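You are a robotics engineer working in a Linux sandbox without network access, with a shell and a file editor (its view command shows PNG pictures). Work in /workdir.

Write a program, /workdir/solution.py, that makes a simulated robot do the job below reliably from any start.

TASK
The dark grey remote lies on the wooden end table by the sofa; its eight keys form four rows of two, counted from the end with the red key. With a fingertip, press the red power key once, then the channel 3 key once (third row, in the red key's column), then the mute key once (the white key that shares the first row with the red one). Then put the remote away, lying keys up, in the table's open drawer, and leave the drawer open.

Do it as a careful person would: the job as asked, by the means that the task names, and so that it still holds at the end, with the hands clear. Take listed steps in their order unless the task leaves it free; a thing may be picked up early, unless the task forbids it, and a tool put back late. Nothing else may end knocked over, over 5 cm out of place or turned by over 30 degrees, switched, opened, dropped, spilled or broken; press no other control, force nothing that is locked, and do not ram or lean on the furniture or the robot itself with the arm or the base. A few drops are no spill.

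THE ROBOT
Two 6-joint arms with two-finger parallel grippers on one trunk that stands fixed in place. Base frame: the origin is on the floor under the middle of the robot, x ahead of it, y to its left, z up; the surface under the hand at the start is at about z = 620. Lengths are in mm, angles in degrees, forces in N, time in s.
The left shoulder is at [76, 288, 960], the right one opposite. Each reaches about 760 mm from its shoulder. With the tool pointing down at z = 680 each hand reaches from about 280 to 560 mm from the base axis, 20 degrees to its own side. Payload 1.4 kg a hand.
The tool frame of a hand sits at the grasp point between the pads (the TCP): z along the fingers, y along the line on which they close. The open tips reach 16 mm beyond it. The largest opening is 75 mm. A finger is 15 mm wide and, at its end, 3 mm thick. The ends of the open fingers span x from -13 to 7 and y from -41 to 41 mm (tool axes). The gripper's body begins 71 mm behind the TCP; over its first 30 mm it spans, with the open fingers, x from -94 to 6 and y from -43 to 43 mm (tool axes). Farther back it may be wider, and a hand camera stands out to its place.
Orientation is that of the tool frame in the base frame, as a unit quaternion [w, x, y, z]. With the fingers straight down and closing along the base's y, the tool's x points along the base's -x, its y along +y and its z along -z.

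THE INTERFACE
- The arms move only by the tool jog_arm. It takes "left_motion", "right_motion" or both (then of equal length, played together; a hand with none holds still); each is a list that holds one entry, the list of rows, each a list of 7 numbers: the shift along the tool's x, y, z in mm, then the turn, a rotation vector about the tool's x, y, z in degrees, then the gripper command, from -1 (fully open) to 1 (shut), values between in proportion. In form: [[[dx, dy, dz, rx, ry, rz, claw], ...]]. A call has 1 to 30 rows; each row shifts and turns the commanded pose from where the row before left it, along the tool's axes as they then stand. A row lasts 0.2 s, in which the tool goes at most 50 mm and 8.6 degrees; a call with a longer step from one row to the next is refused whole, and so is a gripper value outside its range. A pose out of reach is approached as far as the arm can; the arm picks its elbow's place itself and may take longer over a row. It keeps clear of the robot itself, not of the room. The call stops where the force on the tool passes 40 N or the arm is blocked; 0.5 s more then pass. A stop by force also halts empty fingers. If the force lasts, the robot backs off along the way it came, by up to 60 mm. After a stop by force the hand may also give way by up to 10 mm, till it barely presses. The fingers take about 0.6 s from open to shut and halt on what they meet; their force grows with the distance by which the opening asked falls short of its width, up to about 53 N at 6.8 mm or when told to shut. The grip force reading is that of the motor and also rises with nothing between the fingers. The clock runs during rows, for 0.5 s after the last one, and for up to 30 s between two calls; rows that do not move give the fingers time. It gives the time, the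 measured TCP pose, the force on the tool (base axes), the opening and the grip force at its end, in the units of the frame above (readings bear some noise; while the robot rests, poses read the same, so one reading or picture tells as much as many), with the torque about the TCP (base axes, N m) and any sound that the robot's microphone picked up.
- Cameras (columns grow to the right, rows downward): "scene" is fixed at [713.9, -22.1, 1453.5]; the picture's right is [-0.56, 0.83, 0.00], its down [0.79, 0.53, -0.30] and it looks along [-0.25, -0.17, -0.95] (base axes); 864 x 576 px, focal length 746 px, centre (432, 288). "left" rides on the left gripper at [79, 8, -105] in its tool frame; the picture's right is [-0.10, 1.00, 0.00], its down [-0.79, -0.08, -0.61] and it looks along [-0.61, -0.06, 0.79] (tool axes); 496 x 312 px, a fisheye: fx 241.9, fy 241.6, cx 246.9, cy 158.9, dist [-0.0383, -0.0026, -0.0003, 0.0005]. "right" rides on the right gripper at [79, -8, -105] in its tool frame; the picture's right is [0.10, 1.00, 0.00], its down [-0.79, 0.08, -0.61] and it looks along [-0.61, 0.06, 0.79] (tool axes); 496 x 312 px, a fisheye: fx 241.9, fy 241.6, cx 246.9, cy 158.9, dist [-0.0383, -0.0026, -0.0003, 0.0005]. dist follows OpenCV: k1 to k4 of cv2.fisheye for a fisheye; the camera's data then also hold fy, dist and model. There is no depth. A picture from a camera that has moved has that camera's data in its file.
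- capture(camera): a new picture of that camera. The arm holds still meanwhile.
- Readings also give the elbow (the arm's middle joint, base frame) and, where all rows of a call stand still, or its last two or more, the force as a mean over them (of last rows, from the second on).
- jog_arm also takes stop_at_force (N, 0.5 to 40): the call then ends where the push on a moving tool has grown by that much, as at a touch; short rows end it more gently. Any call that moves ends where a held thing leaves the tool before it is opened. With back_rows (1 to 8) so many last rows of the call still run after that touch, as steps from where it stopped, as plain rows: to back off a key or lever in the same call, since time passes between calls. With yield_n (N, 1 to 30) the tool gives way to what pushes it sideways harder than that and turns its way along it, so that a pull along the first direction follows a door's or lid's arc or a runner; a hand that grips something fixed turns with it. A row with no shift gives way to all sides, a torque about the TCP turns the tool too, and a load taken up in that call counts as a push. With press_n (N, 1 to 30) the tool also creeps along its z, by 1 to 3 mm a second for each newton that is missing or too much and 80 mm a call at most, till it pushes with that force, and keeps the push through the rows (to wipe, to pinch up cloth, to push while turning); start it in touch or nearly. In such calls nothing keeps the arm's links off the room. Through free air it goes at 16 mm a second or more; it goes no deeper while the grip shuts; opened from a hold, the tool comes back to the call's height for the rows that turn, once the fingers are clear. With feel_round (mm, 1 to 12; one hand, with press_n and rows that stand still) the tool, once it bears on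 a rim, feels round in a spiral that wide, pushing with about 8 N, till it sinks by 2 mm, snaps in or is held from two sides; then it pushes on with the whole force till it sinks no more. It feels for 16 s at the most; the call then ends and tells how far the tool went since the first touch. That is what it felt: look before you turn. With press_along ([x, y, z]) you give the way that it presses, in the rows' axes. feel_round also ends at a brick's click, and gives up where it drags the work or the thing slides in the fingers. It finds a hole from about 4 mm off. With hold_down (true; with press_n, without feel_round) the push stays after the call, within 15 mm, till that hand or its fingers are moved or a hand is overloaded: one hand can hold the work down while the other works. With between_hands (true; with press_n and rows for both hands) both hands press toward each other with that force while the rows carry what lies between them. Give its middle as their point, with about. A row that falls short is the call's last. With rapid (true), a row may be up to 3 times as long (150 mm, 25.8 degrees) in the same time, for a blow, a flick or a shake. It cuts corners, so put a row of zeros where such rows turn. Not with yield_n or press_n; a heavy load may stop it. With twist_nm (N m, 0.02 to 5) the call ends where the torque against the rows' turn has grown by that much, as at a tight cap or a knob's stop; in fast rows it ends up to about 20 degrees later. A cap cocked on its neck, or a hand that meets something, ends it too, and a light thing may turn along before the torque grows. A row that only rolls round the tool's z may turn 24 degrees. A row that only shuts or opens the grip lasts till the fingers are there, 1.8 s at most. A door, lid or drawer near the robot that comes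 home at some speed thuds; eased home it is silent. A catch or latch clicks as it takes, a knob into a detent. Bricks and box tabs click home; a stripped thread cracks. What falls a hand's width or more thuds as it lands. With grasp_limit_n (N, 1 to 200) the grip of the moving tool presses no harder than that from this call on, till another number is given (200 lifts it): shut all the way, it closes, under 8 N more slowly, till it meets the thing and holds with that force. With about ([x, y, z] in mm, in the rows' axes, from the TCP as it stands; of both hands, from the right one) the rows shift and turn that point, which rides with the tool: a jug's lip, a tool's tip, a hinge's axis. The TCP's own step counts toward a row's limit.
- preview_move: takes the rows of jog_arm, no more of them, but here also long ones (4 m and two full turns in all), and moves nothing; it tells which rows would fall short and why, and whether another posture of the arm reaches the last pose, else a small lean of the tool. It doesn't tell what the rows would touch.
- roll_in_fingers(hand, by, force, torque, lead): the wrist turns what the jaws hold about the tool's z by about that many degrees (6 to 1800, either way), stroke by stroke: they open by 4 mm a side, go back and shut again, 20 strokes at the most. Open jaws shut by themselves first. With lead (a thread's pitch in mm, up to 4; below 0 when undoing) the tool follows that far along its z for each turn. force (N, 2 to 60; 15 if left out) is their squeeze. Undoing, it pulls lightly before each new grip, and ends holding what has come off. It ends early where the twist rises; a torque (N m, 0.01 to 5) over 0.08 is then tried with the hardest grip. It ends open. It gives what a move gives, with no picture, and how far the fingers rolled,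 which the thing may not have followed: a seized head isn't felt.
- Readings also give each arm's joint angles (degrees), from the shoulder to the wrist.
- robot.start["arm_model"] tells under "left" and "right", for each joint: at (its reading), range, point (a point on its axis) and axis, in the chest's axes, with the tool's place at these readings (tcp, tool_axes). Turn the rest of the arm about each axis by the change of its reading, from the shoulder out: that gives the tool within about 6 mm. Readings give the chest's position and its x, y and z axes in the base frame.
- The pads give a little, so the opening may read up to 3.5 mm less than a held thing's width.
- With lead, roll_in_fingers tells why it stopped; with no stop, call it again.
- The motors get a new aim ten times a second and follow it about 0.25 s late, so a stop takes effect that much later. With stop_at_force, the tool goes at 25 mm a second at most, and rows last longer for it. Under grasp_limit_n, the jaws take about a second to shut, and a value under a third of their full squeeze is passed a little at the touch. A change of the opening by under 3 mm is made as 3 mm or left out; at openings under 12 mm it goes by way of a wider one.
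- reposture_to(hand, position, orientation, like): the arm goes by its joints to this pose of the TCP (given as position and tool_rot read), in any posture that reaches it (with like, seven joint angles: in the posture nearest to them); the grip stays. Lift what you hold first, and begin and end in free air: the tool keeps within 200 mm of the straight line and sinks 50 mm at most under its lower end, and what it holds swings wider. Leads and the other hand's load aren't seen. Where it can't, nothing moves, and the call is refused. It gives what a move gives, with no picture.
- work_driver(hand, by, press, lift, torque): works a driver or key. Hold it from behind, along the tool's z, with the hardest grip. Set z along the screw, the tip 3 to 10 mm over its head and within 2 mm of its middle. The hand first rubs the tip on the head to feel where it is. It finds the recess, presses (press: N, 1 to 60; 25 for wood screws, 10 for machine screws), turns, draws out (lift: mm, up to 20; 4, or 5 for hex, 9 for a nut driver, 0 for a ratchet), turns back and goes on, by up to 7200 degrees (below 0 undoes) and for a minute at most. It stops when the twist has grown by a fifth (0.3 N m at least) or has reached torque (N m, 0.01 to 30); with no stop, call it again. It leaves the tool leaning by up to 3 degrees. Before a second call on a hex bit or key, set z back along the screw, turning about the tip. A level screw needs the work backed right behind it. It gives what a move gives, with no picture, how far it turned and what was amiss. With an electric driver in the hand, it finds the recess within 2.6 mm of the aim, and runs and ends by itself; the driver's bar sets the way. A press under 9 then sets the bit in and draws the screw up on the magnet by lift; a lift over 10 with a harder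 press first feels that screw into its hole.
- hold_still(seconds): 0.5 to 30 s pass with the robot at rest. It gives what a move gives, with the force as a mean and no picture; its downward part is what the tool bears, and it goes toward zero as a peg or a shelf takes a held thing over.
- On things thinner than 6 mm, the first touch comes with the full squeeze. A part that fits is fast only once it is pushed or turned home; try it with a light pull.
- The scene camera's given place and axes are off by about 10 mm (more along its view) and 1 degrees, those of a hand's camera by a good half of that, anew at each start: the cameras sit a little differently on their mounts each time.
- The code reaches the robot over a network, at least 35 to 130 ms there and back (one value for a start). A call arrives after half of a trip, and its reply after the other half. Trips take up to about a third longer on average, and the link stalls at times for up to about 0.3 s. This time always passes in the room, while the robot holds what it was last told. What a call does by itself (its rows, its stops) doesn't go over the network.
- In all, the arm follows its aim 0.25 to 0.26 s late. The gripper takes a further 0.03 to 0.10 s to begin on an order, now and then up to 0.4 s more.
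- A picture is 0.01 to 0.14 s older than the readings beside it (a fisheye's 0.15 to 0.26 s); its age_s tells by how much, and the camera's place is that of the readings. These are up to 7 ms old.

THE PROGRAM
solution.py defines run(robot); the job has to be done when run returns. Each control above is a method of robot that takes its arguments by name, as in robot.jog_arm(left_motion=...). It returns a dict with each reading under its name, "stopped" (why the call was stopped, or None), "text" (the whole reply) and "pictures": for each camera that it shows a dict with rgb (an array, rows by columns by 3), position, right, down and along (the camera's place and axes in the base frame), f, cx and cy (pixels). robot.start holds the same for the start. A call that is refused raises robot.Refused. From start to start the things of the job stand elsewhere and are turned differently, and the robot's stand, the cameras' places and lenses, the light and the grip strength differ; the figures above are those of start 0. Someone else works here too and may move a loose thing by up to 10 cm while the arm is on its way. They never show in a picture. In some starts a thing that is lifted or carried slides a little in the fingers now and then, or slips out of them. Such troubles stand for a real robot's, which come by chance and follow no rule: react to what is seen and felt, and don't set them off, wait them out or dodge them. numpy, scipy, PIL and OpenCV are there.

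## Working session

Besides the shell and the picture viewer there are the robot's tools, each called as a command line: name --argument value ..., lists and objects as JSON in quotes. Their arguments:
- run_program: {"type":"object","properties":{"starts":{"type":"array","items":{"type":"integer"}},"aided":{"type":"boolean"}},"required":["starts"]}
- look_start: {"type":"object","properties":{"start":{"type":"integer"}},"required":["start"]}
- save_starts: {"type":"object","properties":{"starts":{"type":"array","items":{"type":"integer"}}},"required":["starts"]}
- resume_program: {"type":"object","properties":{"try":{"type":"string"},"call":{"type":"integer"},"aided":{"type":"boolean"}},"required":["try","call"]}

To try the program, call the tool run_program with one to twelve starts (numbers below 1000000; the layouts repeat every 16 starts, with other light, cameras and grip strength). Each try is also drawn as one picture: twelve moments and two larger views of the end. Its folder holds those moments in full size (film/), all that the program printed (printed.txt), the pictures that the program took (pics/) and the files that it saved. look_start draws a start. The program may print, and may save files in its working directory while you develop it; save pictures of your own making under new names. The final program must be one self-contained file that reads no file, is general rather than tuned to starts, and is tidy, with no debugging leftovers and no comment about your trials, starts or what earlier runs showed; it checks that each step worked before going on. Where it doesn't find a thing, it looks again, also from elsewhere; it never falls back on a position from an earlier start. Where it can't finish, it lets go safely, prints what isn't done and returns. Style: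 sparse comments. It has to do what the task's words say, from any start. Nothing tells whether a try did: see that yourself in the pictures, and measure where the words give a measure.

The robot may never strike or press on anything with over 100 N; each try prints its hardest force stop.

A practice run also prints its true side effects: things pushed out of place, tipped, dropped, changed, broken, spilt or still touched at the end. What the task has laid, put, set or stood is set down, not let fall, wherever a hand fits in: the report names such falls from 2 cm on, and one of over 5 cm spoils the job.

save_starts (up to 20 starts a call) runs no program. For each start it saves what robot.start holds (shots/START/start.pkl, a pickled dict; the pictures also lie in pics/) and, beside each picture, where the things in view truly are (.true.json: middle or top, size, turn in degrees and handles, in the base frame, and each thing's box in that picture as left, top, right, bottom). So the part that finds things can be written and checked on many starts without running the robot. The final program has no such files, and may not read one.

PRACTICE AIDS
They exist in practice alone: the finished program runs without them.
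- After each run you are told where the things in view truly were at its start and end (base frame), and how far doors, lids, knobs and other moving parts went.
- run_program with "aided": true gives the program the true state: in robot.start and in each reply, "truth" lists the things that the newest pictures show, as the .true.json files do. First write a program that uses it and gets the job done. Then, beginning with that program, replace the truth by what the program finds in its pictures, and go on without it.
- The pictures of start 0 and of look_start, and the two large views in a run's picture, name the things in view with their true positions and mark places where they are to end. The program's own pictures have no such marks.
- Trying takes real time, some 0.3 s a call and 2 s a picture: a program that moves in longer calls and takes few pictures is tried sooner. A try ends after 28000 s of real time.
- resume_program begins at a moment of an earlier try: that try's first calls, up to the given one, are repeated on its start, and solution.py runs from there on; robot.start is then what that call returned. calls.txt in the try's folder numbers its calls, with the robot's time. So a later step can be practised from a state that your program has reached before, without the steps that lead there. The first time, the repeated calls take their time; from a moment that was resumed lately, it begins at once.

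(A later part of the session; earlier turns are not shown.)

run_program --starts '[1008,2019,3030,4041,5054,6063,7010,8005]'

```text
start 1008: the program ran to its end; ended at 144 s after 94 calls; force stops 0; side effects: none; picture: runs/022_start1008/film.png
truly, at the start (base frame, mm): remote power key middle [612.0, -200.0, 641.0], slid to -0.0 (shut 0.0, open 2.0); remote channel three key middle [660.0, -153.0, 641.0], slid to -0.0 (shut 0.0, open 2.0); remote mute key middle [593.0, -182.0, 641.0], slid to -0.0 (shut 0.0, open 2.0); television remote middle [647.0, -148.0, 629.0], turned 134.0 degrees; inside of the end table drawer top [410.0, -134.0, 466.0], turned -135.0 degrees; paper tissue middle [544.0, -382.0, 736.0], turned -108.0 degrees; tissue box middle [544.0, -382.0, 655.0], turned -108.0 degrees; remote channel two key middle [618.0, -158.0, 641.0], slid to -0.0 (shut 0.0, open 2.0); remote channel one key middle [636.0, -177.0, 641.0], slid to -0.0 (shut 0.0, open 2.0); remote channel four key middle [642.0, -134.0, 641.0], slid to -0.0 (shut 0.0, open 2.0); end table drawer middle [368.0, -92.0, 501.0], slid to 310.0 (shut 0.0, open 315.0); remote next key middle [667.0, -111.0, 641.0], slid to -0.0 (shut 0.0, open 2.0); jet brooch middle [682.0, -428.0, 628.0], turned 165.0 degrees; remote back key middle [685.0, -129.0, 641.0], slid to -0.0 (shut 0.0, open 2.0); rooted pothos cutting middle [756.0, -452.0, 727.0], turned 135.0 degrees
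truly, at the end (base frame, mm): remote power key middle [318.0, -118.0, 487.0], slid to -0.0 (shut 0.0, open 2.0); remote channel three key middle [378.0, -86.0, 487.0], slid to -0.0 (shut 0.0, open 2.0); remote mute key middle [305.0, -95.0, 487.0], slid to -0.0 (shut 0.0, open 2.0); television remote middle [366.0, -77.0, 475.0], turned 118.0 degrees; inside of the end table drawer top [410.0, -134.0, 466.0], turned -135.0 degrees
truly, parts that move: remote power key slides from 0 (shut) to 2 (open) mm: -0 at the start, -0 to 2 on the way, -0 at the end; remote channel three key slides from 0 (shut) to 2 (open) mm: -0 at the start, -0 to 2 on the way, -0 at the end; remote mute key slides from 0 (shut) to 2 (open) mm: -0 at the start, -0 to 2 on the way, -0 at the end; remote channel two key slides from 0 (shut) to 2 (open) mm: -0 at the start, -0 to -0 on the way, -0 at the end; remote channel one key slides from 0 (shut) to 2 (open) mm: -0 at the start, -0 to -0 on the way, -0 at the end; remote channel four key slides from 0 (shut) to 2 (open) mm: -0 at the start, -0 to -0 on the way, -0 at the end; end table drawer slides from 0 (shut) to 315 (open) mm: 310 at the start, 310 to 310 on the way, 310 at the end; remote next key slides from 0 (shut) to 2 (open) mm: -0 at the start, -0 to -0 on the way, -0 at the end
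Done: press the power key
Done: press the channel 3 key
Done: press the mute key
Done: lay the remote keys up in the drawer

start 2019: the program ran to its end; ended at 179 s after 113 calls; force stops 0; side effects: none; picture: runs/022_start2019/film.png
truly, at the start (base frame, mm): remote power key middle [569.0, -90.0, 641.0], slid to -0.0 (shut 0.0, open 2.0); remote channel three key middle [598.0, -152.0, 641.0], slid to -0.0 (shut 0.0, open 2.0); remote mute key middle [593.0, -79.0, 641.0], slid to -0.0 (shut 0.0, open 2.0); television remote middle [607.0, -141.0, 629.0], turned 25.0 degrees; inside of the end table drawer top [410.0, -134.0, 466.0], turned -135.0 degrees; paper tissue middle [544.0, -382.0, 736.0], turned -108.0 degrees; tissue box middle [544.0, -382.0, 655.0], turned -108.0 degrees; remote channel one key middle [584.0, -121.0, 641.0], slid to -0.0 (shut 0.0, open 2.0); remote back key middle [613.0, -182.0, 641.0], slid to -0.0 (shut 0.0, open 2.0); remote channel four key middle [622.0, -141.0, 641.0], slid to -0.0 (shut 0.0, open 2.0); remote channel two key middle [607.0, -110.0, 641.0], slid to -0.0 (shut 0.0, open 2.0); remote next key middle [636.0, -171.0, 641.0], slid to -0.0 (shut 0.0, open 2.0); end table drawer middle [368.0, -92.0, 501.0], slid to 310.0 (shut 0.0, open 315.0)
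truly, at the end (base frame, mm): remote power key middle [335.0, -119.0, 487.0], slid to -0.0 (shut 0.0, open 2.0); remote channel three key middle [392.0, -81.0, 487.0], slid to -0.0 (shut 0.0, open 2.0); remote mute key middle [321.0, -97.0, 487.0], slid to -0.0 (shut 0.0, open 2.0); television remote middle [379.0, -74.0, 475.0], turned 124.0 degrees; inside of the end table drawer top [410.0, -134.0, 466.0], turned -135.0 degrees
truly, parts that move: remote power key slides from 0 (shut) to 2 (open) mm: -0 at the start, -0 to 2 on the way, -0 at the end; remote channel three key slides from 0 (shut) to 2 (open) mm: -0 at the start, -0 to 2 on the way, -0 at the end; remote mute key slides from 0 (shut) to 2 (open) mm: -0 at the start, -0 to 2 on the way, -0 at the end; remote channel one key slides from 0 (shut) to 2 (open) mm: -0 at the start, -0 to -0 on the way, -0 at the end; remote back key slides from 0 (shut) to 2 (open) mm: -0 at the start, -0 to -0 on the way, -0 at the end; remote channel four key slides from 0 (shut) to 2 (open) mm: -0 at the start, -0 to -0 on the way, -0 at the end; remote channel two key slides from 0 (shut) to 2 (open) mm: -0 at the start, -0 to -0 on the way, -0 at the end; remote next key slides from 0 (shut) to 2 (open) mm: -0 at the start, -0 to -0 on the way, -0 at the end
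Done: press the power key
Done: press the channel 3 key
Done: press the mute key
Done: lay the remote keys up in the drawer

start 3030: the program ran to its end; ended at 143 s after 98 calls; force stops 0; side effects: none; picture: runs/022_start3030/film.png
truly, at the start (base frame, mm): remote power key middle [701.0, -193.0, 641.0], slid to -0.0 (shut 0.0, open 2.0); remote channel three key middle [640.0, -162.0, 641.0], slid to -0.0 (shut 0.0, open 2.0); remote mute key middle [689.0, -216.0, 641.0], slid to -0.0 (shut 0.0, open 2.0); television remote middle [639.0, -177.0, 629.0], turned -116.0 degrees; inside of the end table drawer top [410.0, -134.0, 466.0], turned -135.0 degrees; paper tissue middle [544.0, -382.0, 736.0], turned -108.0 degrees; tissue box middle [544.0, -382.0, 655.0], turned -108.0 degrees; remote next key middle [598.0, -171.0, 641.0], slid to -0.0 (shut 0.0, open 2.0); remote channel four key middle [628.0, -186.0, 641.0], slid to -0.0 (shut 0.0, open 2.0); remote back key middle [609.0, -147.0, 641.0], slid to -0.0 (shut 0.0, open 2.0); remote channel two key middle [659.0, -201.0, 641.0], slid to -0.0 (shut 0.0, open 2.0); jet brooch middle [682.0, -428.0, 628.0], turned 165.0 degrees; remote channel one key middle [670.0, -178.0, 641.0], slid to -0.0 (shut 0.0, open 2.0); rooted pothos cutting middle [756.0, -452.0, 727.0], turned 135.0 degrees; cutting jar middle [757.0, -453.0, 673.0], turned 135.0 degrees; end table drawer middle [368.0, -92.0, 501.0], slid to 310.0 (shut 0.0, open 315.0)
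truly, at the end (base frame, mm): remote power key middle [365.0, -33.0, 487.0], slid to -0.0 (shut 0.0, open 2.0); remote channel three key middle [315.0, -79.0, 487.0], slid to -0.0 (shut 0.0, open 2.0); remote mute key middle [383.0, -51.0, 487.0], slid to -0.0 (shut 0.0, open 2.0); television remote middle [328.0, -85.0, 475.0], turned -47.0 degrees; inside of the end table drawer top [410.0, -134.0, 466.0], turned -135.0 degrees
truly, parts that move: remote power key slides from 0 (shut) to 2 (open) mm: -0 at the start, -0 to 2 on the way, -0 at the end; remote channel three key slides from 0 (shut) to 2 (open) mm: -0 at the start, -0 to 2 on the way, -0 at the end; remote mute key slides from 0 (shut) to 2 (open) mm: -0 at the start, -0 to 2 on the way, -0 at the end; remote next key slides from 0 (shut) to 2 (open) mm: -0 at the start, -0 to -0 on the way, -0 at the end; remote channel four key slides from 0 (shut) to 2 (open) mm: -0 at the start, -0 to -0 on the way, -0 at the end; remote back key slides from 0 (shut) to 2 (open) mm: -0 at the start, -0 to -0 on the way, -0 at the end; remote channel two key slides from 0 (shut) to 2 (open) mm: -0 at the start, -0 to -0 on the way, -0 at the end; remote channel one key slides from 0 (shut) to 2 (open) mm: -0 at the start, -0 to -0 on the way, -0 at the end
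Done: press the power key
Done: press the channel 3 key
Done: press the mute key
Done: lay the remote keys up in the drawer

start 4041: the program ran to its end; ended at 107 s after 69 calls; force stops 0; side effects: none; picture: runs/022_start4041/film.png
truly, at the start (base frame, mm): remote power key middle [284.0, 282.0, 641.0], slid to -0.0 (shut 0.0, open 2.0); remote channel three key middle [350.0, 299.0, 641.0], slid to -0.0 (shut 0.0, open 2.0); remote mute key middle [278.0, 307.0, 641.0], slid to -0.0 (shut 0.0, open 2.0); television remote middle [341.0, 310.0, 629.0], turned 105.0 degrees; inside of the end table drawer top [505.0, 85.0, 466.0], turned 0.0 degrees; rooted pothos cutting middle [485.0, 554.0, 727.0], turned -90.0 degrees; remote next key middle [376.0, 333.0, 641.0], slid to -0.0 (shut 0.0, open 2.0); remote channel four key middle [344.0, 324.0, 641.0], slid to -0.0 (shut 0.0, open 2.0); remote back key middle [383.0, 307.0, 641.0], slid to -0.0 (shut 0.0, open 2.0); remote channel two key middle [311.0, 315.0, 641.0], slid to -0.0 (shut 0.0, open 2.0); paper tissue middle [585.0, 355.0, 736.0], turned 27.0 degrees; cutting jar middle [485.0, 555.0, 673.0], turned -90.0 degrees; remote channel one key middle [317.0, 290.0, 641.0], slid to -0.0 (shut 0.0, open 2.0); jet brooch middle [520.0, 484.0, 628.0], turned -60.0 degrees; tissue box middle [585.0, 355.0, 655.0], turned 27.0 degrees; sofa table lamp middle [610.0, 715.0, 968.0], turned 0.0 degrees
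truly, at the end (base frame, mm): remote power key middle [432.0, 28.0, 487.0], slid to -0.0 (shut 0.0, open 2.0); remote channel three key middle [482.0, -18.0, 487.0], slid to -0.0 (shut 0.0, open 2.0); remote mute key middle [450.0, 47.0, 487.0], slid to -0.0 (shut 0.0, open 2.0); television remote middle [487.0, -4.0, 475.0], turned 48.0 degrees; inside of the end table drawer top [505.0, 85.0, 466.0], turned 0.0 degrees
truly, parts that move: remote power key slides from 0 (shut) to 2 (open) mm: -0 at the start, -0 to 2 on the way, -0 at the end; remote channel three key slides from 0 (shut) to 2 (open) mm: -0 at the start, -0 to 2 on the way, -0 at the end; remote mute key slides from 0 (shut) to 2 (open) mm: -0 at the start, -0 to 1.9 on the way, -0 at the end; remote next key slides from 0 (shut) to 2 (open) mm: -0 at the start, -0 to -0 on the way, -0 at the end; remote channel four key slides from 0 (shut) to 2 (open) mm: -0 at the start, -0 to -0 on the way, -0 at the end; remote back key slides from 0 (shut) to 2 (open) mm: -0 at the start, -0 to -0 on the way, -0 at the end; remote channel two key slides from 0 (shut) to 2 (open) mm: -0 at the start, -0 to -0 on the way, -0 at the end; remote channel one key slides from 0 (shut) to 2 (open) mm: -0 at the start, -0 to -0 on the way, -0 at the end
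Done: press the power key
Done: press the channel 3 key
Done: press the mute key
Done: lay the remote keys up in the drawer

start 5054: the program ran to its end; ended at 114 s after 70 calls; force stops 0; side effects: none; picture: runs/022_start5054/film.png
truly, at the start (base frame, mm): remote power key middle [334.0, 200.0, 641.0], slid to -0.0 (shut 0.0, open 2.0); remote channel three key middle [360.0, 262.0, 641.0], slid to -0.0 (shut 0.0, open 2.0); remote mute key middle [310.0, 210.0, 641.0], slid to -0.0 (shut 0.0, open 2.0); television remote middle [346.0, 262.0, 629.0], turned 157.0 degrees; inside of the end table drawer top [505.0, 85.0, 466.0], turned 0.0 degrees; rooted pothos cutting middle [485.0, 554.0, 727.0], turned -90.0 degrees; remote next key middle [350.0, 304.0, 641.0], slid to -0.0 (shut 0.0, open 2.0); remote back key middle [374.0, 294.0, 641.0], slid to -0.0 (shut 0.0, open 2.0); cutting jar middle [485.0, 555.0, 673.0], turned -90.0 degrees; remote channel four key middle [336.0, 273.0, 641.0], slid to -0.0 (shut 0.0, open 2.0); remote channel two key middle [323.0, 241.0, 641.0], slid to -0.0 (shut 0.0, open 2.0); paper tissue middle [585.0, 355.0, 736.0], turned 27.0 degrees; jet brooch middle [520.0, 484.0, 628.0], turned -60.0 degrees; remote channel one key middle [347.0, 231.0, 641.0], slid to -0.0 (shut 0.0, open 2.0); tissue box middle [585.0, 355.0, 655.0], turned 27.0 degrees; sofa table lamp middle [610.0, 715.0, 968.0], turned 0.0 degrees
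truly, at the end (base frame, mm): remote power key middle [451.0, 43.0, 487.0], slid to -0.0 (shut 0.0, open 2.0); remote channel three key middle [509.0, 7.0, 487.0], slid to -0.0 (shut 0.0, open 2.0); remote mute key middle [464.0, 65.0, 487.0], slid to -0.0 (shut 0.0, open 2.0); television remote middle [510.0, 22.0, 475.0], turned 58.0 degrees; inside of the end table drawer top [505.0, 85.0, 466.0], turned 0.0 degrees
truly, parts that move: remote power key slides from 0 (shut) to 2 (open) mm: -0 at the start, -0 to 2 on the way, -0 at the end; remote channel three key slides from 0 (shut) to 2 (open) mm: -0 at the start, -0 to 2 on the way, -0 at the end; remote mute key slides from 0 (shut) to 2 (open) mm: -0 at the start, -0 to 2 on the way, -0 at the end; remote next key slides from 0 (shut) to 2 (open) mm: -0 at the start, -0 to -0 on the way, -0 at the end; remote back key slides from 0 (shut) to 2 (open) mm: -0 at the start, -0 to -0 on the way, -0 at the end; remote channel four key slides from 0 (shut) to 2 (open) mm: -0 at the start, -0 to -0 on the way, -0 at the end; remote channel two key slides from 0 (shut) to 2 (open) mm: -0 at the start, -0 to -0 on the way, -0 at the end; remote channel one key slides from 0 (shut) to 2 (open) mm: -0 at the start, -0 to -0 on the way, -0 at the end
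Done: press the power key
Done: press the channel 3 key
Done: press the mute key
Done: lay the remote keys up in the drawer

start 6063: the program ran to its end; ended at 111 s after 73 calls; force stops 0; side effects: none; picture: runs/022_start6063/film.png
truly, at the start (base frame, mm): remote power key middle [500.0, 237.0, 641.0], slid to -0.0 (shut 0.0, open 2.0); remote channel three key middle [433.0, 246.0, 641.0], slid to -0.0 (shut 0.0, open 2.0); remote mute key middle [497.0, 212.0, 641.0], slid to -0.0 (shut 0.0, open 2.0); television remote middle [437.0, 232.0, 629.0], turned -97.0 degrees; inside of the end table drawer top [555.0, 135.0, 466.0], turned 0.0 degrees; remote back key middle [399.0, 250.0, 641.0], slid to -0.0 (shut 0.0, open 2.0); remote next key middle [396.0, 224.0, 641.0], slid to -0.0 (shut 0.0, open 2.0); remote channel four key middle [429.0, 220.0, 641.0], slid to -0.0 (shut 0.0, open 2.0); remote channel one key middle [466.0, 241.0, 641.0], slid to -0.0 (shut 0.0, open 2.0); remote channel two key middle [463.0, 216.0, 641.0], slid to -0.0 (shut 0.0, open 2.0); rooted pothos cutting middle [535.0, 604.0, 727.0], turned -90.0 degrees; paper tissue middle [635.0, 405.0, 736.0], turned 27.0 degrees; tissue box middle [635.0, 405.0, 655.0], turned 27.0 degrees; cutting jar middle [535.0, 605.0, 673.0], turned -90.0 degrees; jet brooch middle [570.0, 535.0, 628.0], turned -60.0 degrees
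truly, at the end (base frame, mm): remote power key middle [593.0, 27.0, 487.0], slid to -0.0 (shut 0.0, open 2.0); remote channel three key middle [542.0, 73.0, 487.0], slid to -0.0 (shut 0.0, open 2.0); remote mute key middle [575.0, 8.0, 487.0], slid to -0.0 (shut 0.0, open 2.0); television remote middle [538.0, 59.0, 475.0], turned -132.0 degrees; inside of the end table drawer top [555.0, 135.0, 466.0], turned 0.0 degrees
truly, parts that move: remote power key slides from 0 (shut) to 2 (open) mm: -0 at the start, -0 to 2 on the way, -0 at the end; remote channel three key slides from 0 (shut) to 2 (open) mm: -0 at the start, -0 to 2 on the way, -0 at the end; remote mute key slides from 0 (shut) to 2 (open) mm: -0 at the start, -0 to 2 on the way, -0 at the end; remote back key slides from 0 (shut) to 2 (open) mm: -0 at the start, -0 to -0 on the way, -0 at the end; remote next key slides from 0 (shut) to 2 (open) mm: -0 at the start, -0 to -0 on the way, -0 at the end; remote channel four key slides from 0 (shut) to 2 (open) mm: -0 at the start, -0 to -0 on the way, -0 at the end; remote channel one key slides from 0 (shut) to 2 (open) mm: -0 at the start, -0 to -0 on the way, -0 at the end; remote channel two key slides from 0 (shut) to 2 (open) mm: -0 at the start, -0 to -0 on the way, -0 at the end
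Done: press the power key
Done: press the channel 3 key
Done: press the mute key
Done: lay the remote keys up in the drawer

start 7010: the program ran to its end; ended at 154 s after 95 calls; force stops 0; side effects: none; picture: runs/022_start7010/film.png
truly, at the start (base frame, mm): remote power key middle [686.0, 158.0, 641.0], slid to -0.0 (shut 0.0, open 2.0); remote channel three key middle [620.0, 171.0, 641.0], slid to -0.0 (shut 0.0, open 2.0); remote mute key middle [681.0, 132.0, 641.0], slid to -0.0 (shut 0.0, open 2.0); television remote middle [623.0, 157.0, 629.0], turned -101.0 degrees; inside of the end table drawer top [435.0, 45.0, 466.0], turned -90.0 degrees; remote back key middle [586.0, 177.0, 641.0], slid to -0.0 (shut 0.0, open 2.0); remote next key middle [581.0, 152.0, 641.0], slid to -0.0 (shut 0.0, open 2.0); remote channel four key middle [615.0, 145.0, 641.0], slid to -0.0 (shut 0.0, open 2.0); remote channel one key middle [653.0, 164.0, 641.0], slid to -0.0 (shut 0.0, open 2.0); remote channel two key middle [648.0, 139.0, 641.0], slid to -0.0 (shut 0.0, open 2.0); end table drawer middle [375.0, 45.0, 501.0], slid to 310.0 (shut 0.0, open 315.0); paper tissue middle [705.0, -35.0, 736.0], turned -63.0 degrees
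truly, at the end (base frame, mm): remote power key middle [354.0, 101.0, 487.0], slid to -0.0 (shut 0.0, open 2.0); remote channel three key middle [336.0, 36.0, 487.0], slid to -0.0 (shut 0.0, open 2.0); remote mute key middle [379.0, 94.0, 487.0], slid to -0.0 (shut 0.0, open 2.0); television remote middle [351.0, 38.0, 475.0], turned -15.0 degrees; inside of the end table drawer top [435.0, 45.0, 466.0], turned -90.0 degrees
truly, parts that move: remote power key slides from 0 (shut) to 2 (open) mm: -0 at the start, -0 to 2 on the way, -0 at the end; remote channel three key slides from 0 (shut) to 2 (open) mm: -0 at the start, -0 to 2 on the way, -0 at the end; remote mute key slides from 0 (shut) to 2 (open) mm: -0 at the start, -0 to 2 on the way, -0 at the end; remote back key slides from 0 (shut) to 2 (open) mm: -0 at the start, -0 to -0 on the way, -0 at the end; remote next key slides from 0 (shut) to 2 (open) mm: -0 at the start, -0 to -0 on the way, -0 at the end; remote channel four key slides from 0 (shut) to 2 (open) mm: -0 at the start, -0 to -0 on the way, -0 at the end; remote channel one key slides from 0 (shut) to 2 (open) mm: -0 at the start, -0 to -0 on the way, -0 at the end; remote channel two key slides from 0 (shut) to 2 (open) mm: -0 at the start, -0 to -0 on the way, -0 at the end
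Done: press the power key
Done: press the channel 3 key
Done: press the mute key
Done: lay the remote keys up in the drawer

start 8005: the program ran to its end; ended at 105 s after 71 calls; force stops 0; side effects: none; picture: runs/022_start8005/film.png
truly, at the start (base frame, mm): remote power key middle [323.0, 455.0, 641.0], slid to -0.0 (shut 0.0, open 2.0); remote channel three key middle [385.0, 483.0, 641.0], slid to -0.0 (shut 0.0, open 2.0); remote mute key middle [313.0, 479.0, 641.0], slid to -0.0 (shut 0.0, open 2.0); television remote middle [375.0, 492.0, 629.0], turned 114.0 degrees; inside of the end table drawer top [417.0, 269.0, 466.0], turned -45.0 degrees; remote channel one key middle [354.0, 469.0, 641.0], slid to -0.0 (shut 0.0, open 2.0); remote channel two key middle [344.0, 493.0, 641.0], slid to -0.0 (shut 0.0, open 2.0); remote channel four key middle [375.0, 507.0, 641.0], slid to -0.0 (shut 0.0, open 2.0); remote back key middle [416.0, 497.0, 641.0], slid to -0.0 (shut 0.0, open 2.0); remote next key middle [406.0, 520.0, 641.0], slid to -0.0 (shut 0.0, open 2.0); paper tissue middle [665.0, 403.0, 736.0], turned -18.0 degrees
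truly, at the end (base frame, mm): remote power key middle [322.0, 244.0, 487.0], slid to -0.0 (shut 0.0, open 2.0); remote channel three key middle [380.0, 209.0, 487.0], slid to -0.0 (shut 0.0, open 2.0); remote mute key middle [335.0, 266.0, 487.0], slid to -0.0 (shut 0.0, open 2.0); television remote middle [382.0, 223.0, 475.0], turned 59.0 degrees; inside of the end table drawer top [417.0, 269.0, 466.0], turned -45.0 degrees
truly, parts that move: remote power key slides from 0 (shut) to 2 (open) mm: -0 at the start, -0 to 2 on the way, -0 at the end; remote channel three key slides from 0 (shut) to 2 (open) mm: -0 at the start, -0 to 2 on the way, -0 at the end; remote mute key slides from 0 (shut) to 2 (open) mm: -0 at the start, -0 to 2 on the way, -0 at the end; remote channel one key slides from 0 (shut) to 2 (open) mm: -0 at the start, -0 to -0 on the way, -0 at the end; remote channel two key slides from 0 (shut) to 2 (open) mm: -0 at the start, -0 to -0 on the way, -0 at the end; remote channel four key slides from 0 (shut) to 2 (open) mm: -0 at the start, -0 to -0 on the way, -0 at the end; remote back key slides from 0 (shut) to 2 (open) mm: -0 at the start, -0 to -0 on the way, -0 at the end; remote next key slides from 0 (shut) to 2 (open) mm: -0 at the start, -0 to -0 on the way, -0 at the end
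Done: press the power key
Done: press the channel 3 key
Done: press the mute key
Done: lay the remote keys up in the drawer
```

run_program --starts '[9009,10004,11015,12008,13018,14011,15004,16013]'

```text
start 9009: the program ran to its end; ended at 112 s after 73 calls; force stops 0; side effects: none; picture: runs/023_start9009/film.png
truly, at the start (base frame, mm): remote power key middle [535.0, 113.0, 641.0], slid to -0.0 (shut 0.0, open 2.0); remote channel three key middle [490.0, 164.0, 641.0], slid to -0.0 (shut 0.0, open 2.0); remote mute key middle [516.0, 96.0, 641.0], slid to -0.0 (shut 0.0, open 2.0); television remote middle [484.0, 151.0, 629.0], turned -138.0 degrees; inside of the end table drawer top [417.0, 57.0, 466.0], turned -45.0 degrees; remote back key middle [467.0, 189.0, 641.0], slid to -0.0 (shut 0.0, open 2.0); remote next key middle [448.0, 172.0, 641.0], slid to -0.0 (shut 0.0, open 2.0); remote channel two key middle [493.0, 121.0, 641.0], slid to -0.0 (shut 0.0, open 2.0); remote channel four key middle [471.0, 147.0, 641.0], slid to -0.0 (shut 0.0, open 2.0); remote channel one key middle [513.0, 139.0, 641.0], slid to -0.0 (shut 0.0, open 2.0); end table drawer middle [375.0, 14.0, 501.0], slid to 310.0 (shut 0.0, open 315.0); paper tissue middle [665.0, 191.0, 736.0], turned -18.0 degrees; tissue box middle [665.0, 191.0, 655.0], turned -18.0 degrees; rooted pothos cutting middle [735.0, 403.0, 727.0], turned -135.0 degrees; jet brooch middle [710.0, 328.0, 628.0], turned -105.0 degrees
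truly, at the end (base frame, mm): remote power key middle [408.0, -74.0, 487.0], slid to -0.0 (shut 0.0, open 2.0); remote channel three key middle [392.0, -8.0, 487.0], slid to -0.0 (shut 0.0, open 2.0); remote mute key middle [383.0, -80.0, 487.0], slid to -0.0 (shut 0.0, open 2.0); television remote middle [381.0, -17.0, 475.0], turned -166.0 degrees; inside of the end table drawer top [417.0, 57.0, 466.0], turned -45.0 degrees
truly, parts that move: remote power key slides from 0 (shut) to 2 (open) mm: -0 at the start, -0 to 2 on the way, -0 at the end; remote channel three key slides from 0 (shut) to 2 (open) mm: -0 at the start, -0 to 2 on the way, -0 at the end; remote mute key slides from 0 (shut) to 2 (open) mm: -0 at the start, -0 to 2 on the way, -0 at the end; remote back key slides from 0 (shut) to 2 (open) mm: -0 at the start, -0 to -0 on the way, -0 at the end; remote next key slides from 0 (shut) to 2 (open) mm: -0 at the start, -0 to -0 on the way, -0 at the end; remote channel two key slides from 0 (shut) to 2 (open) mm: -0 at the start, -0 to -0 on the way, -0 at the end; remote channel four key slides from 0 (shut) to 2 (open) mm: -0 at the start, -0 to -0 on the way, -0 at the end; remote channel one key slides from 0 (shut) to 2 (open) mm: -0 at the start, -0 to -0 on the way, -0 at the end
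Done: press the power key
Done: press the channel 3 key
Done: press the mute key
Done: lay the remote keys up in the drawer

start 10004: the program ran to its end; ended at 106 s after 73 calls; force stops 0; side effects: none; picture: runs/023_start10004/film.png
truly, at the start (base frame, mm): remote power key middle [508.0, 309.0, 641.0], slid to -0.0 (shut 0.0, open 2.0); remote channel three key middle [500.0, 376.0, 641.0], slid to -0.0 (shut 0.0, open 2.0); remote mute key middle [483.0, 306.0, 641.0], slid to -0.0 (shut 0.0, open 2.0); television remote middle [488.0, 369.0, 629.0], turned -173.0 degrees; inside of the end table drawer top [385.0, 295.0, 466.0], turned -90.0 degrees; remote next key middle [471.0, 407.0, 641.0], slid to -0.0 (shut 0.0, open 2.0); remote channel four key middle [475.0, 373.0, 641.0], slid to -0.0 (shut 0.0, open 2.0); remote back key middle [496.0, 410.0, 641.0], slid to -0.0 (shut 0.0, open 2.0); remote channel two key middle [479.0, 339.0, 641.0], slid to -0.0 (shut 0.0, open 2.0); remote channel one key middle [504.0, 343.0, 641.0], slid to -0.0 (shut 0.0, open 2.0); paper tissue middle [655.0, 215.0, 736.0], turned -63.0 degrees; end table drawer middle [325.0, 295.0, 501.0], slid to 310.0 (shut 0.0, open 315.0); tissue box middle [655.0, 215.0, 655.0], turned -63.0 degrees
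truly, at the end (base frame, mm): remote power key middle [335.0, 237.0, 487.0], slid to -0.0 (shut 0.0, open 2.0); remote channel three key middle [321.0, 304.0, 487.0], slid to -0.0 (shut 0.0, open 2.0); remote mute key middle [310.0, 232.0, 487.0], slid to -0.0 (shut 0.0, open 2.0); television remote middle [309.0, 295.0, 475.0], turned -168.0 degrees; inside of the end table drawer top [385.0, 295.0, 466.0], turned -90.0 degrees
truly, parts that move: remote power key slides from 0 (shut) to 2 (open) mm: -0 at the start, -0 to 2 on the way, -0 at the end; remote channel three key slides from 0 (shut) to 2 (open) mm: -0 at the start, -0 to 2 on the way, -0 at the end; remote mute key slides from 0 (shut) to 2 (open) mm: -0 at the start, -0 to 2 on the way, -0 at the end; remote next key slides from 0 (shut) to 2 (open) mm: -0 at the start, -0 to -0 on the way, -0 at the end; remote channel four key slides from 0 (shut) to 2 (open) mm: -0 at the start, -0 to -0 on the way, -0 at the end; remote back key slides from 0 (shut) to 2 (open) mm: -0 at the start, -0 to -0 on the way, -0 at the end; remote channel two key slides from 0 (shut) to 2 (open) mm: -0 at the start, -0 to -0 on the way, -0 at the end; remote channel one key slides from 0 (shut) to 2 (open) mm: -0 at the start, -0 to -0 on the way, -0 at the end
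Done: press the power key
Done: press the channel 3 key
Done: press the mute key
Done: lay the remote keys up in the drawer

start 11015: the program ran to its end; ended at 153 s after 94 calls; force stops 0; side effects: none; picture: runs/023_start11015/film.png
truly, at the start (base frame, mm): remote power key middle [637.0, -206.0, 641.0], slid to -0.0 (shut 0.0, open 2.0); remote channel three key middle [597.0, -151.0, 641.0], slid to -0.0 (shut 0.0, open 2.0); remote mute key middle [616.0, -221.0, 641.0], slid to -0.0 (shut 0.0, open 2.0); television remote middle [590.0, -163.0, 629.0], turned -144.0 degrees; inside of the end table drawer top [410.0, -134.0, 466.0], turned -135.0 degrees; paper tissue middle [544.0, -382.0, 736.0], turned -108.0 degrees; tissue box middle [544.0, -382.0, 655.0], turned -108.0 degrees; remote channel four key middle [576.0, -166.0, 641.0], slid to -0.0 (shut 0.0, open 2.0); remote channel two key middle [596.0, -194.0, 641.0], slid to -0.0 (shut 0.0, open 2.0); remote next key middle [556.0, -139.0, 641.0], slid to -0.0 (shut 0.0, open 2.0); remote channel one key middle [617.0, -178.0, 641.0], slid to -0.0 (shut 0.0, open 2.0); remote back key middle [577.0, -123.0, 641.0], slid to -0.0 (shut 0.0, open 2.0); end table drawer middle [368.0, -92.0, 501.0], slid to 310.0 (shut 0.0, open 315.0); rooted pothos cutting middle [756.0, -452.0, 727.0], turned 135.0 degrees; jet brooch middle [682.0, -428.0, 628.0], turned 165.0 degrees
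truly, at the end (base frame, mm): remote power key middle [406.0, -41.0, 487.0], slid to -0.0 (shut 0.0, open 2.0); remote channel three key middle [347.0, -74.0, 487.0], slid to -0.0 (shut 0.0, open 2.0); remote mute key middle [419.0, -63.0, 487.0], slid to -0.0 (shut 0.0, open 2.0); television remote middle [359.0, -83.0, 475.0], turned -60.0 degrees; inside of the end table drawer top [410.0, -134.0, 466.0], turned -135.0 degrees
truly, parts that move: remote power key slides from 0 (shut) to 2 (open) mm: -0 at the start, -0 to 2 on the way, -0 at the end; remote channel three key slides from 0 (shut) to 2 (open) mm: -0 at the start, -0 to 2 on the way, -0 at the end; remote mute key slides from 0 (shut) to 2 (open) mm: -0 at the start, -0 to 2 on the way, -0 at the end; remote channel four key slides from 0 (shut) to 2 (open) mm: -0 at the start, -0 to -0 on the way, -0 at the end; remote channel two key slides from 0 (shut) to 2 (open) mm: -0 at the start, -0 to -0 on the way, -0 at the end; remote next key slides from 0 (shut) to 2 (open) mm: -0 at the start, -0 to -0 on the way, -0 at the end; remote channel one key slides from 0 (shut) to 2 (open) mm: -0 at the start, -0 to -0 on the way, -0 at the end; remote back key slides from 0 (shut) to 2 (open) mm: -0 at the start, -0 to -0 on the way, -0 at the end
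Done: press the power key
Done: press the channel 3 key
Done: press the mute key
Done: lay the remote keys up in the drawer

start 12008: the program ran to its end; ended at 150 s after 98 calls; force stops 0; side effects: none; picture: runs/023_start12008/film.png
truly, at the start (base frame, mm): remote power key middle [616.0, -76.0, 641.0], slid to -0.0 (shut 0.0, open 2.0); remote channel three key middle [563.0, -118.0, 641.0], slid to -0.0 (shut 0.0, open 2.0); remote mute key middle [632.0, -96.0, 641.0], slid to -0.0 (shut 0.0, open 2.0); television remote middle [576.0, -124.0, 629.0], turned -52.0 degrees; inside of the end table drawer top [410.0, -134.0, 466.0], turned -135.0 degrees; paper tissue middle [544.0, -382.0, 736.0], turned -108.0 degrees; tissue box middle [544.0, -382.0, 655.0], turned -108.0 degrees; remote back key middle [536.0, -139.0, 641.0], slid to -0.0 (shut 0.0, open 2.0); remote channel one key middle [590.0, -97.0, 641.0], slid to -0.0 (shut 0.0, open 2.0); remote next key middle [552.0, -159.0, 641.0], slid to -0.0 (shut 0.0, open 2.0); remote channel four key middle [579.0, -138.0, 641.0], slid to -0.0 (shut 0.0, open 2.0); remote channel two key middle [606.0, -117.0, 641.0], slid to -0.0 (shut 0.0, open 2.0); end table drawer middle [368.0, -92.0, 501.0], slid to 310.0 (shut 0.0, open 315.0); rooted pothos cutting middle [756.0, -452.0, 727.0], turned 135.0 degrees
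truly, at the end (base frame, mm): remote power key middle [418.0, -14.0, 487.0], slid to -0.0 (shut 0.0, open 2.0); remote channel three key middle [382.0, -72.0, 487.0], slid to -0.0 (shut 0.0, open 2.0); remote mute key middle [440.0, -27.0, 487.0], slid to -0.0 (shut 0.0, open 2.0); television remote middle [396.0, -73.0, 475.0], turned -31.0 degrees; inside of the end table drawer top [410.0, -134.0, 466.0], turned -135.0 degrees
truly, parts that move: remote power key slides from 0 (shut) to 2 (open) mm: -0 at the start, -0 to 2 on the way, -0 at the end; remote channel three key slides from 0 (shut) to 2 (open) mm: -0 at the start, -0 to 2 on the way, -0 at the end; remote mute key slides from 0 (shut) to 2 (open) mm: -0 at the start, -0 to 2 on the way, -0 at the end; remote back key slides from 0 (shut) to 2 (open) mm: -0 at the start, -0 to -0 on the way, -0 at the end; remote channel one key slides from 0 (shut) to 2 (open) mm: -0 at the start, -0 to -0 on the way, -0 at the end; remote next key slides from 0 (shut) to 2 (open) mm: -0 at the start, -0 to -0 on the way, -0 at the end; remote channel four key slides from 0 (shut) to 2 (open) mm: -0 at the start, -0 to -0 on the way, -0 at the end; remote channel two key slides from 0 (shut) to 2 (open) mm: -0 at the start, -0 to -0 on the way, -0 at the end
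Done: press the power key
Done: press the channel 3 key
Done: press the mute key
Done: lay the remote keys up in the drawer

start 13018: the program ran to its end; ended at 113 s after 74 calls; force stops 0; side effects: none; picture: runs/023_start13018/film.png
truly, at the start (base frame, mm): remote power key middle [332.0, 244.0, 641.0], slid to -0.0 (shut 0.0, open 2.0); remote channel three key middle [362.0, 304.0, 641.0], slid to -0.0 (shut 0.0, open 2.0); remote mute key middle [309.0, 255.0, 641.0], slid to -0.0 (shut 0.0, open 2.0); television remote middle [348.0, 305.0, 629.0], turned 153.0 degrees; inside of the end table drawer top [505.0, 85.0, 466.0], turned 0.0 degrees; remote next key middle [354.0, 347.0, 641.0], slid to -0.0 (shut 0.0, open 2.0); remote back key middle [378.0, 335.0, 641.0], slid to -0.0 (shut 0.0, open 2.0); remote channel four key middle [339.0, 316.0, 641.0], slid to -0.0 (shut 0.0, open 2.0); remote channel two key middle [324.0, 286.0, 641.0], slid to -0.0 (shut 0.0, open 2.0); remote channel one key middle [347.0, 274.0, 641.0], slid to -0.0 (shut 0.0, open 2.0); rooted pothos cutting middle [485.0, 554.0, 727.0], turned -90.0 degrees; paper tissue middle [585.0, 355.0, 736.0], turned 27.0 degrees; cutting jar middle [485.0, 555.0, 673.0], turned -90.0 degrees; jet brooch middle [520.0, 484.0, 628.0], turned -60.0 degrees; tissue box middle [585.0, 355.0, 655.0], turned 27.0 degrees; sofa table lamp middle [610.0, 715.0, 968.0], turned 0.0 degrees
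truly, at the end (base frame, mm): remote power key middle [450.0, 43.0, 487.0], slid to -0.0 (shut 0.0, open 2.0); remote channel three key middle [508.0, 8.0, 487.0], slid to -0.0 (shut 0.0, open 2.0); remote mute key middle [463.0, 66.0, 487.0], slid to -0.0 (shut 0.0, open 2.0); television remote middle [509.0, 22.0, 475.0], turned 59.0 degrees; inside of the end table drawer top [505.0, 85.0, 466.0], turned 0.0 degrees
truly, parts that move: remote power key slides from 0 (shut) to 2 (open) mm: -0 at the start, -0 to 2 on the way, -0 at the end; remote channel three key slides from 0 (shut) to 2 (open) mm: -0 at the start, -0 to 2 on the way, -0 at the end; remote mute key slides from 0 (shut) to 2 (open) mm: -0 at the start, -0 to 2 on the way, -0 at the end; remote next key slides from 0 (shut) to 2 (open) mm: -0 at the start, -0 to -0 on the way, -0 at the end; remote back key slides from 0 (shut) to 2 (open) mm: -0 at the start, -0 to -0 on the way, -0 at the end; remote channel four key slides from 0 (shut) to 2 (open) mm: -0 at the start, -0 to -0 on the way, -0 at the end; remote channel two key slides from 0 (shut) to 2 (open) mm: -0 at the start, -0 to -0 on the way, -0 at the end; remote channel one key slides from 0 (shut) to 2 (open) mm: -0 at the start, -0 to -0 on the way, -0 at the end
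Done: press the power key
Done: press the channel 3 key
Done: press the mute key
Done: lay the remote keys up in the drawer

start 14011: the program ran to its end; ended at 100 s after 71 calls; force stops 0; side effects: none; picture: runs/023_start14011/film.png
truly, at the start (base frame, mm): remote power key middle [404.0, 322.0, 641.0], slid to -0.0 (shut 0.0, open 2.0); remote channel three key middle [440.0, 380.0, 641.0], slid to -0.0 (shut 0.0, open 2.0); remote mute key middle [382.0, 336.0, 641.0], slid to -0.0 (shut 0.0, open 2.0); television remote middle [426.0, 382.0, 629.0], turned 148.0 degrees; inside of the end table drawer top [417.0, 198.0, 466.0], turned -45.0 degrees; remote channel two key middle [400.0, 365.0, 641.0], slid to -0.0 (shut 0.0, open 2.0); remote channel four key middle [418.0, 394.0, 641.0], slid to -0.0 (shut 0.0, open 2.0); remote channel one key middle [422.0, 351.0, 641.0], slid to -0.0 (shut 0.0, open 2.0); remote next key middle [436.0, 423.0, 641.0], slid to -0.0 (shut 0.0, open 2.0); remote back key middle [458.0, 409.0, 641.0], slid to -0.0 (shut 0.0, open 2.0); paper tissue middle [665.0, 332.0, 736.0], turned -18.0 degrees; end table drawer middle [375.0, 156.0, 501.0], slid to 310.0 (shut 0.0, open 315.0); tissue box middle [665.0, 332.0, 655.0], turned -18.0 degrees
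truly, at the end (base frame, mm): remote power key middle [307.0, 154.0, 487.0], slid to -0.0 (shut 0.0, open 2.0); remote channel three key middle [373.0, 138.0, 487.0], slid to -0.0 (shut 0.0, open 2.0); remote mute key middle [313.0, 180.0, 487.0], slid to -0.0 (shut 0.0, open 2.0); television remote middle [370.0, 152.0, 475.0], turned 76.0 degrees; inside of the end table drawer top [417.0, 198.0, 466.0], turned -45.0 degrees
truly, parts that move: remote power key slides from 0 (shut) to 2 (open) mm: -0 at the start, -0 to 2 on the way, -0 at the end; remote channel three key slides from 0 (shut) to 2 (open) mm: -0 at the start, -0 to 2 on the way, -0 at the end; remote mute key slides from 0 (shut) to 2 (open) mm: -0 at the start, -0 to 2 on the way, -0 at the end; remote channel two key slides from 0 (shut) to 2 (open) mm: -0 at the start, -0 to -0 on the way, -0 at the end; remote channel four key slides from 0 (shut) to 2 (open) mm: -0 at the start, -0 to -0 on the way, -0 at the end; remote channel one key slides from 0 (shut) to 2 (open) mm: -0 at the start, -0 to -0 on the way, -0 at the end; remote next key slides from 0 (shut) to 2 (open) mm: -0 at the start, -0 to -0 on the way, -0 at the end; remote back key slides from 0 (shut) to 2 (open) mm: -0 at the start, -0 to -0 on the way, -0 at the end
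Done: press the power key
Done: press the channel 3 key
Done: press the mute key
Done: lay the remote keys up in the drawer

start 15004: the program ran to its end; ended at 104 s after 70 calls; force stops 0; side effects: none; picture: runs/023_start15004/film.png
truly, at the start (base frame, mm): remote power key middle [507.0, 395.0, 641.0], slid to -0.0 (shut 0.0, open 2.0); remote channel three key middle [469.0, 451.0, 641.0], slid to -0.0 (shut 0.0, open 2.0); remote mute key middle [486.0, 381.0, 641.0], slid to -0.0 (shut 0.0, open 2.0); television remote middle [462.0, 439.0, 629.0], turned -146.0 degrees; inside of the end table drawer top [417.0, 339.0, 466.0], turned -45.0 degrees; remote next key middle [428.0, 465.0, 641.0], slid to -0.0 (shut 0.0, open 2.0); remote channel four key middle [448.0, 437.0, 641.0], slid to -0.0 (shut 0.0, open 2.0); remote back key middle [450.0, 480.0, 641.0], slid to -0.0 (shut 0.0, open 2.0); remote channel two key middle [467.0, 409.0, 641.0], slid to -0.0 (shut 0.0, open 2.0); remote channel one key middle [488.0, 423.0, 641.0], slid to -0.0 (shut 0.0, open 2.0); paper tissue middle [665.0, 474.0, 736.0], turned -18.0 degrees; end table drawer middle [375.0, 297.0, 501.0], slid to 310.0 (shut 0.0, open 315.0)
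truly, at the end (base frame, mm): remote power key middle [410.0, 228.0, 487.0], slid to -0.0 (shut 0.0, open 2.0); remote channel three key middle [378.0, 288.0, 487.0], slid to -0.0 (shut 0.0, open 2.0); remote mute key middle [387.0, 216.0, 487.0], slid to -0.0 (shut 0.0, open 2.0); television remote middle [369.0, 277.0, 475.0], turned -152.0 degrees; inside of the end table drawer top [417.0, 339.0, 466.0], turned -45.0 degrees
truly, parts that move: remote power key slides from 0 (shut) to 2 (open) mm: -0 at the start, -0 to 2 on the way, -0 at the end; remote channel three key slides from 0 (shut) to 2 (open) mm: -0 at the start, -0 to 2 on the way, -0 at the end; remote mute key slides from 0 (shut) to 2 (open) mm: -0 at the start, -0 to 2 on the way, -0 at the end; remote next key slides from 0 (shut) to 2 (open) mm: -0 at the start, -0 to -0 on the way, -0 at the end; remote channel four key slides from 0 (shut) to 2 (open) mm: -0 at the start, -0 to -0 on the way, -0 at the end; remote back key slides from 0 (shut) to 2 (open) mm: -0 at the start, -0 to -0 on the way, -0 at the end; remote channel two key slides from 0 (shut) to 2 (open) mm: -0 at the start, -0 to -0 on the way, -0 at the end; remote channel one key slides from 0 (shut) to 2 (open) mm: -0 at the start, -0 to -0 on the way, -0 at the end
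Done: press the power key
Done: press the channel 3 key
Done: press the mute key
Done: lay the remote keys up in the drawer

start 16013: the program ran to its end; ended at 136 s after 92 calls; force stops 0; side effects: none; picture: runs/023_start16013/film.png
truly, at the start (base frame, mm): remote power key middle [688.0, -90.0, 641.0], slid to -0.0 (shut 0.0, open 2.0); remote channel three key middle [620.0, -91.0, 641.0], slid to -0.0 (shut 0.0, open 2.0); remote mute key middle [688.0, -116.0, 641.0], slid to -0.0 (shut 0.0, open 2.0); television remote middle [626.0, -104.0, 629.0], turned -89.0 degrees; inside of the end table drawer top [410.0, -134.0, 466.0], turned -135.0 degrees; paper tissue middle [544.0, -382.0, 736.0], turned -108.0 degrees; tissue box middle [544.0, -382.0, 655.0], turned -108.0 degrees; remote next key middle [586.0, -118.0, 641.0], slid to -0.0 (shut 0.0, open 2.0); remote back key middle [586.0, -92.0, 641.0], slid to -0.0 (shut 0.0, open 2.0); remote channel four key middle [620.0, -117.0, 641.0], slid to -0.0 (shut 0.0, open 2.0); remote channel two key middle [654.0, -117.0, 641.0], slid to -0.0 (shut 0.0, open 2.0); end table drawer middle [368.0, -92.0, 501.0], slid to 310.0 (shut 0.0, open 315.0); remote channel one key middle [654.0, -91.0, 641.0], slid to -0.0 (shut 0.0, open 2.0)
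truly, at the end (base frame, mm): remote power key middle [397.0, -7.0, 487.0], slid to -0.0 (shut 0.0, open 2.0); remote channel three key middle [348.0, -55.0, 487.0], slid to -0.0 (shut 0.0, open 2.0); remote mute key middle [415.0, -26.0, 487.0], slid to -0.0 (shut 0.0, open 2.0); television remote middle [362.0, -60.0, 475.0], turned -46.0 degrees; inside of the end table drawer top [410.0, -134.0, 466.0], turned -135.0 degrees
truly, parts that move: remote power key slides from 0 (shut) to 2 (open) mm: -0 at the start, -0 to 2 on the way, -0 at the end; remote channel three key slides from 0 (shut) to 2 (open) mm: -0 at the start, -0 to 2 on the way, -0 at the end; remote mute key slides from 0 (shut) to 2 (open) mm: -0 at the start, -0 to 2 on the way, -0 at the end; remote next key slides from 0 (shut) to 2 (open) mm: -0 at the start, -0 to -0 on the way, -0 at the end; remote back key slides from 0 (shut) to 2 (open) mm: -0 at the start, -0 to -0 on the way, -0 at the end; remote channel four key slides from 0 (shut) to 2 (open) mm: -0 at the start, -0 to -0 on the way, -0 at the end; remote channel two key slides from 0 (shut) to 2 (open) mm: -0 at the start, -0 to -0 on the way, -0 at the end; end table drawer slides from 0 (shut) to 315 (open) mm: 310 at the start, 310 to 310 on the way, 310 at the end
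Done: press the power key
Done: press the channel 3 key
Done: press the mute key
Done: lay the remote keys up in the drawer
```

```bash
cd /workdir/runs; ls 023_start9009/film | tail -4; python3 - <<'EOF'
import cv2,glob,numpy as np
ims=[]
for d in sorted(glob.glob('02[23]_*')):
    im=cv2.imread(d+'/film.png')[600:,20:620]; im=cv2.resize(im,(360,240)); cv2.putText(im,d[9:],(4,18),0,0.6,(255,255,255),2); ims.append(im)
cv2.imwrite('../dev/ends.jpg',np.vstack([np.hstack(ims[i:i+4]) for i in range(0,16,4)]))
EOF
for d in 02[23]_*; do cmp -s $d/solution.py ../solution.py || echo differs $d; done; cat 02[23]_*/printed.txt | sort | uniq -c
```

```text
08_84s.png
09_97s.png
10_103s.png
11_112s.png
     16 Done: lay the remote keys up in the drawer
     16 Done: press the channel 3 key
     16 Done: press the mute key
     16 Done: press the power key
```

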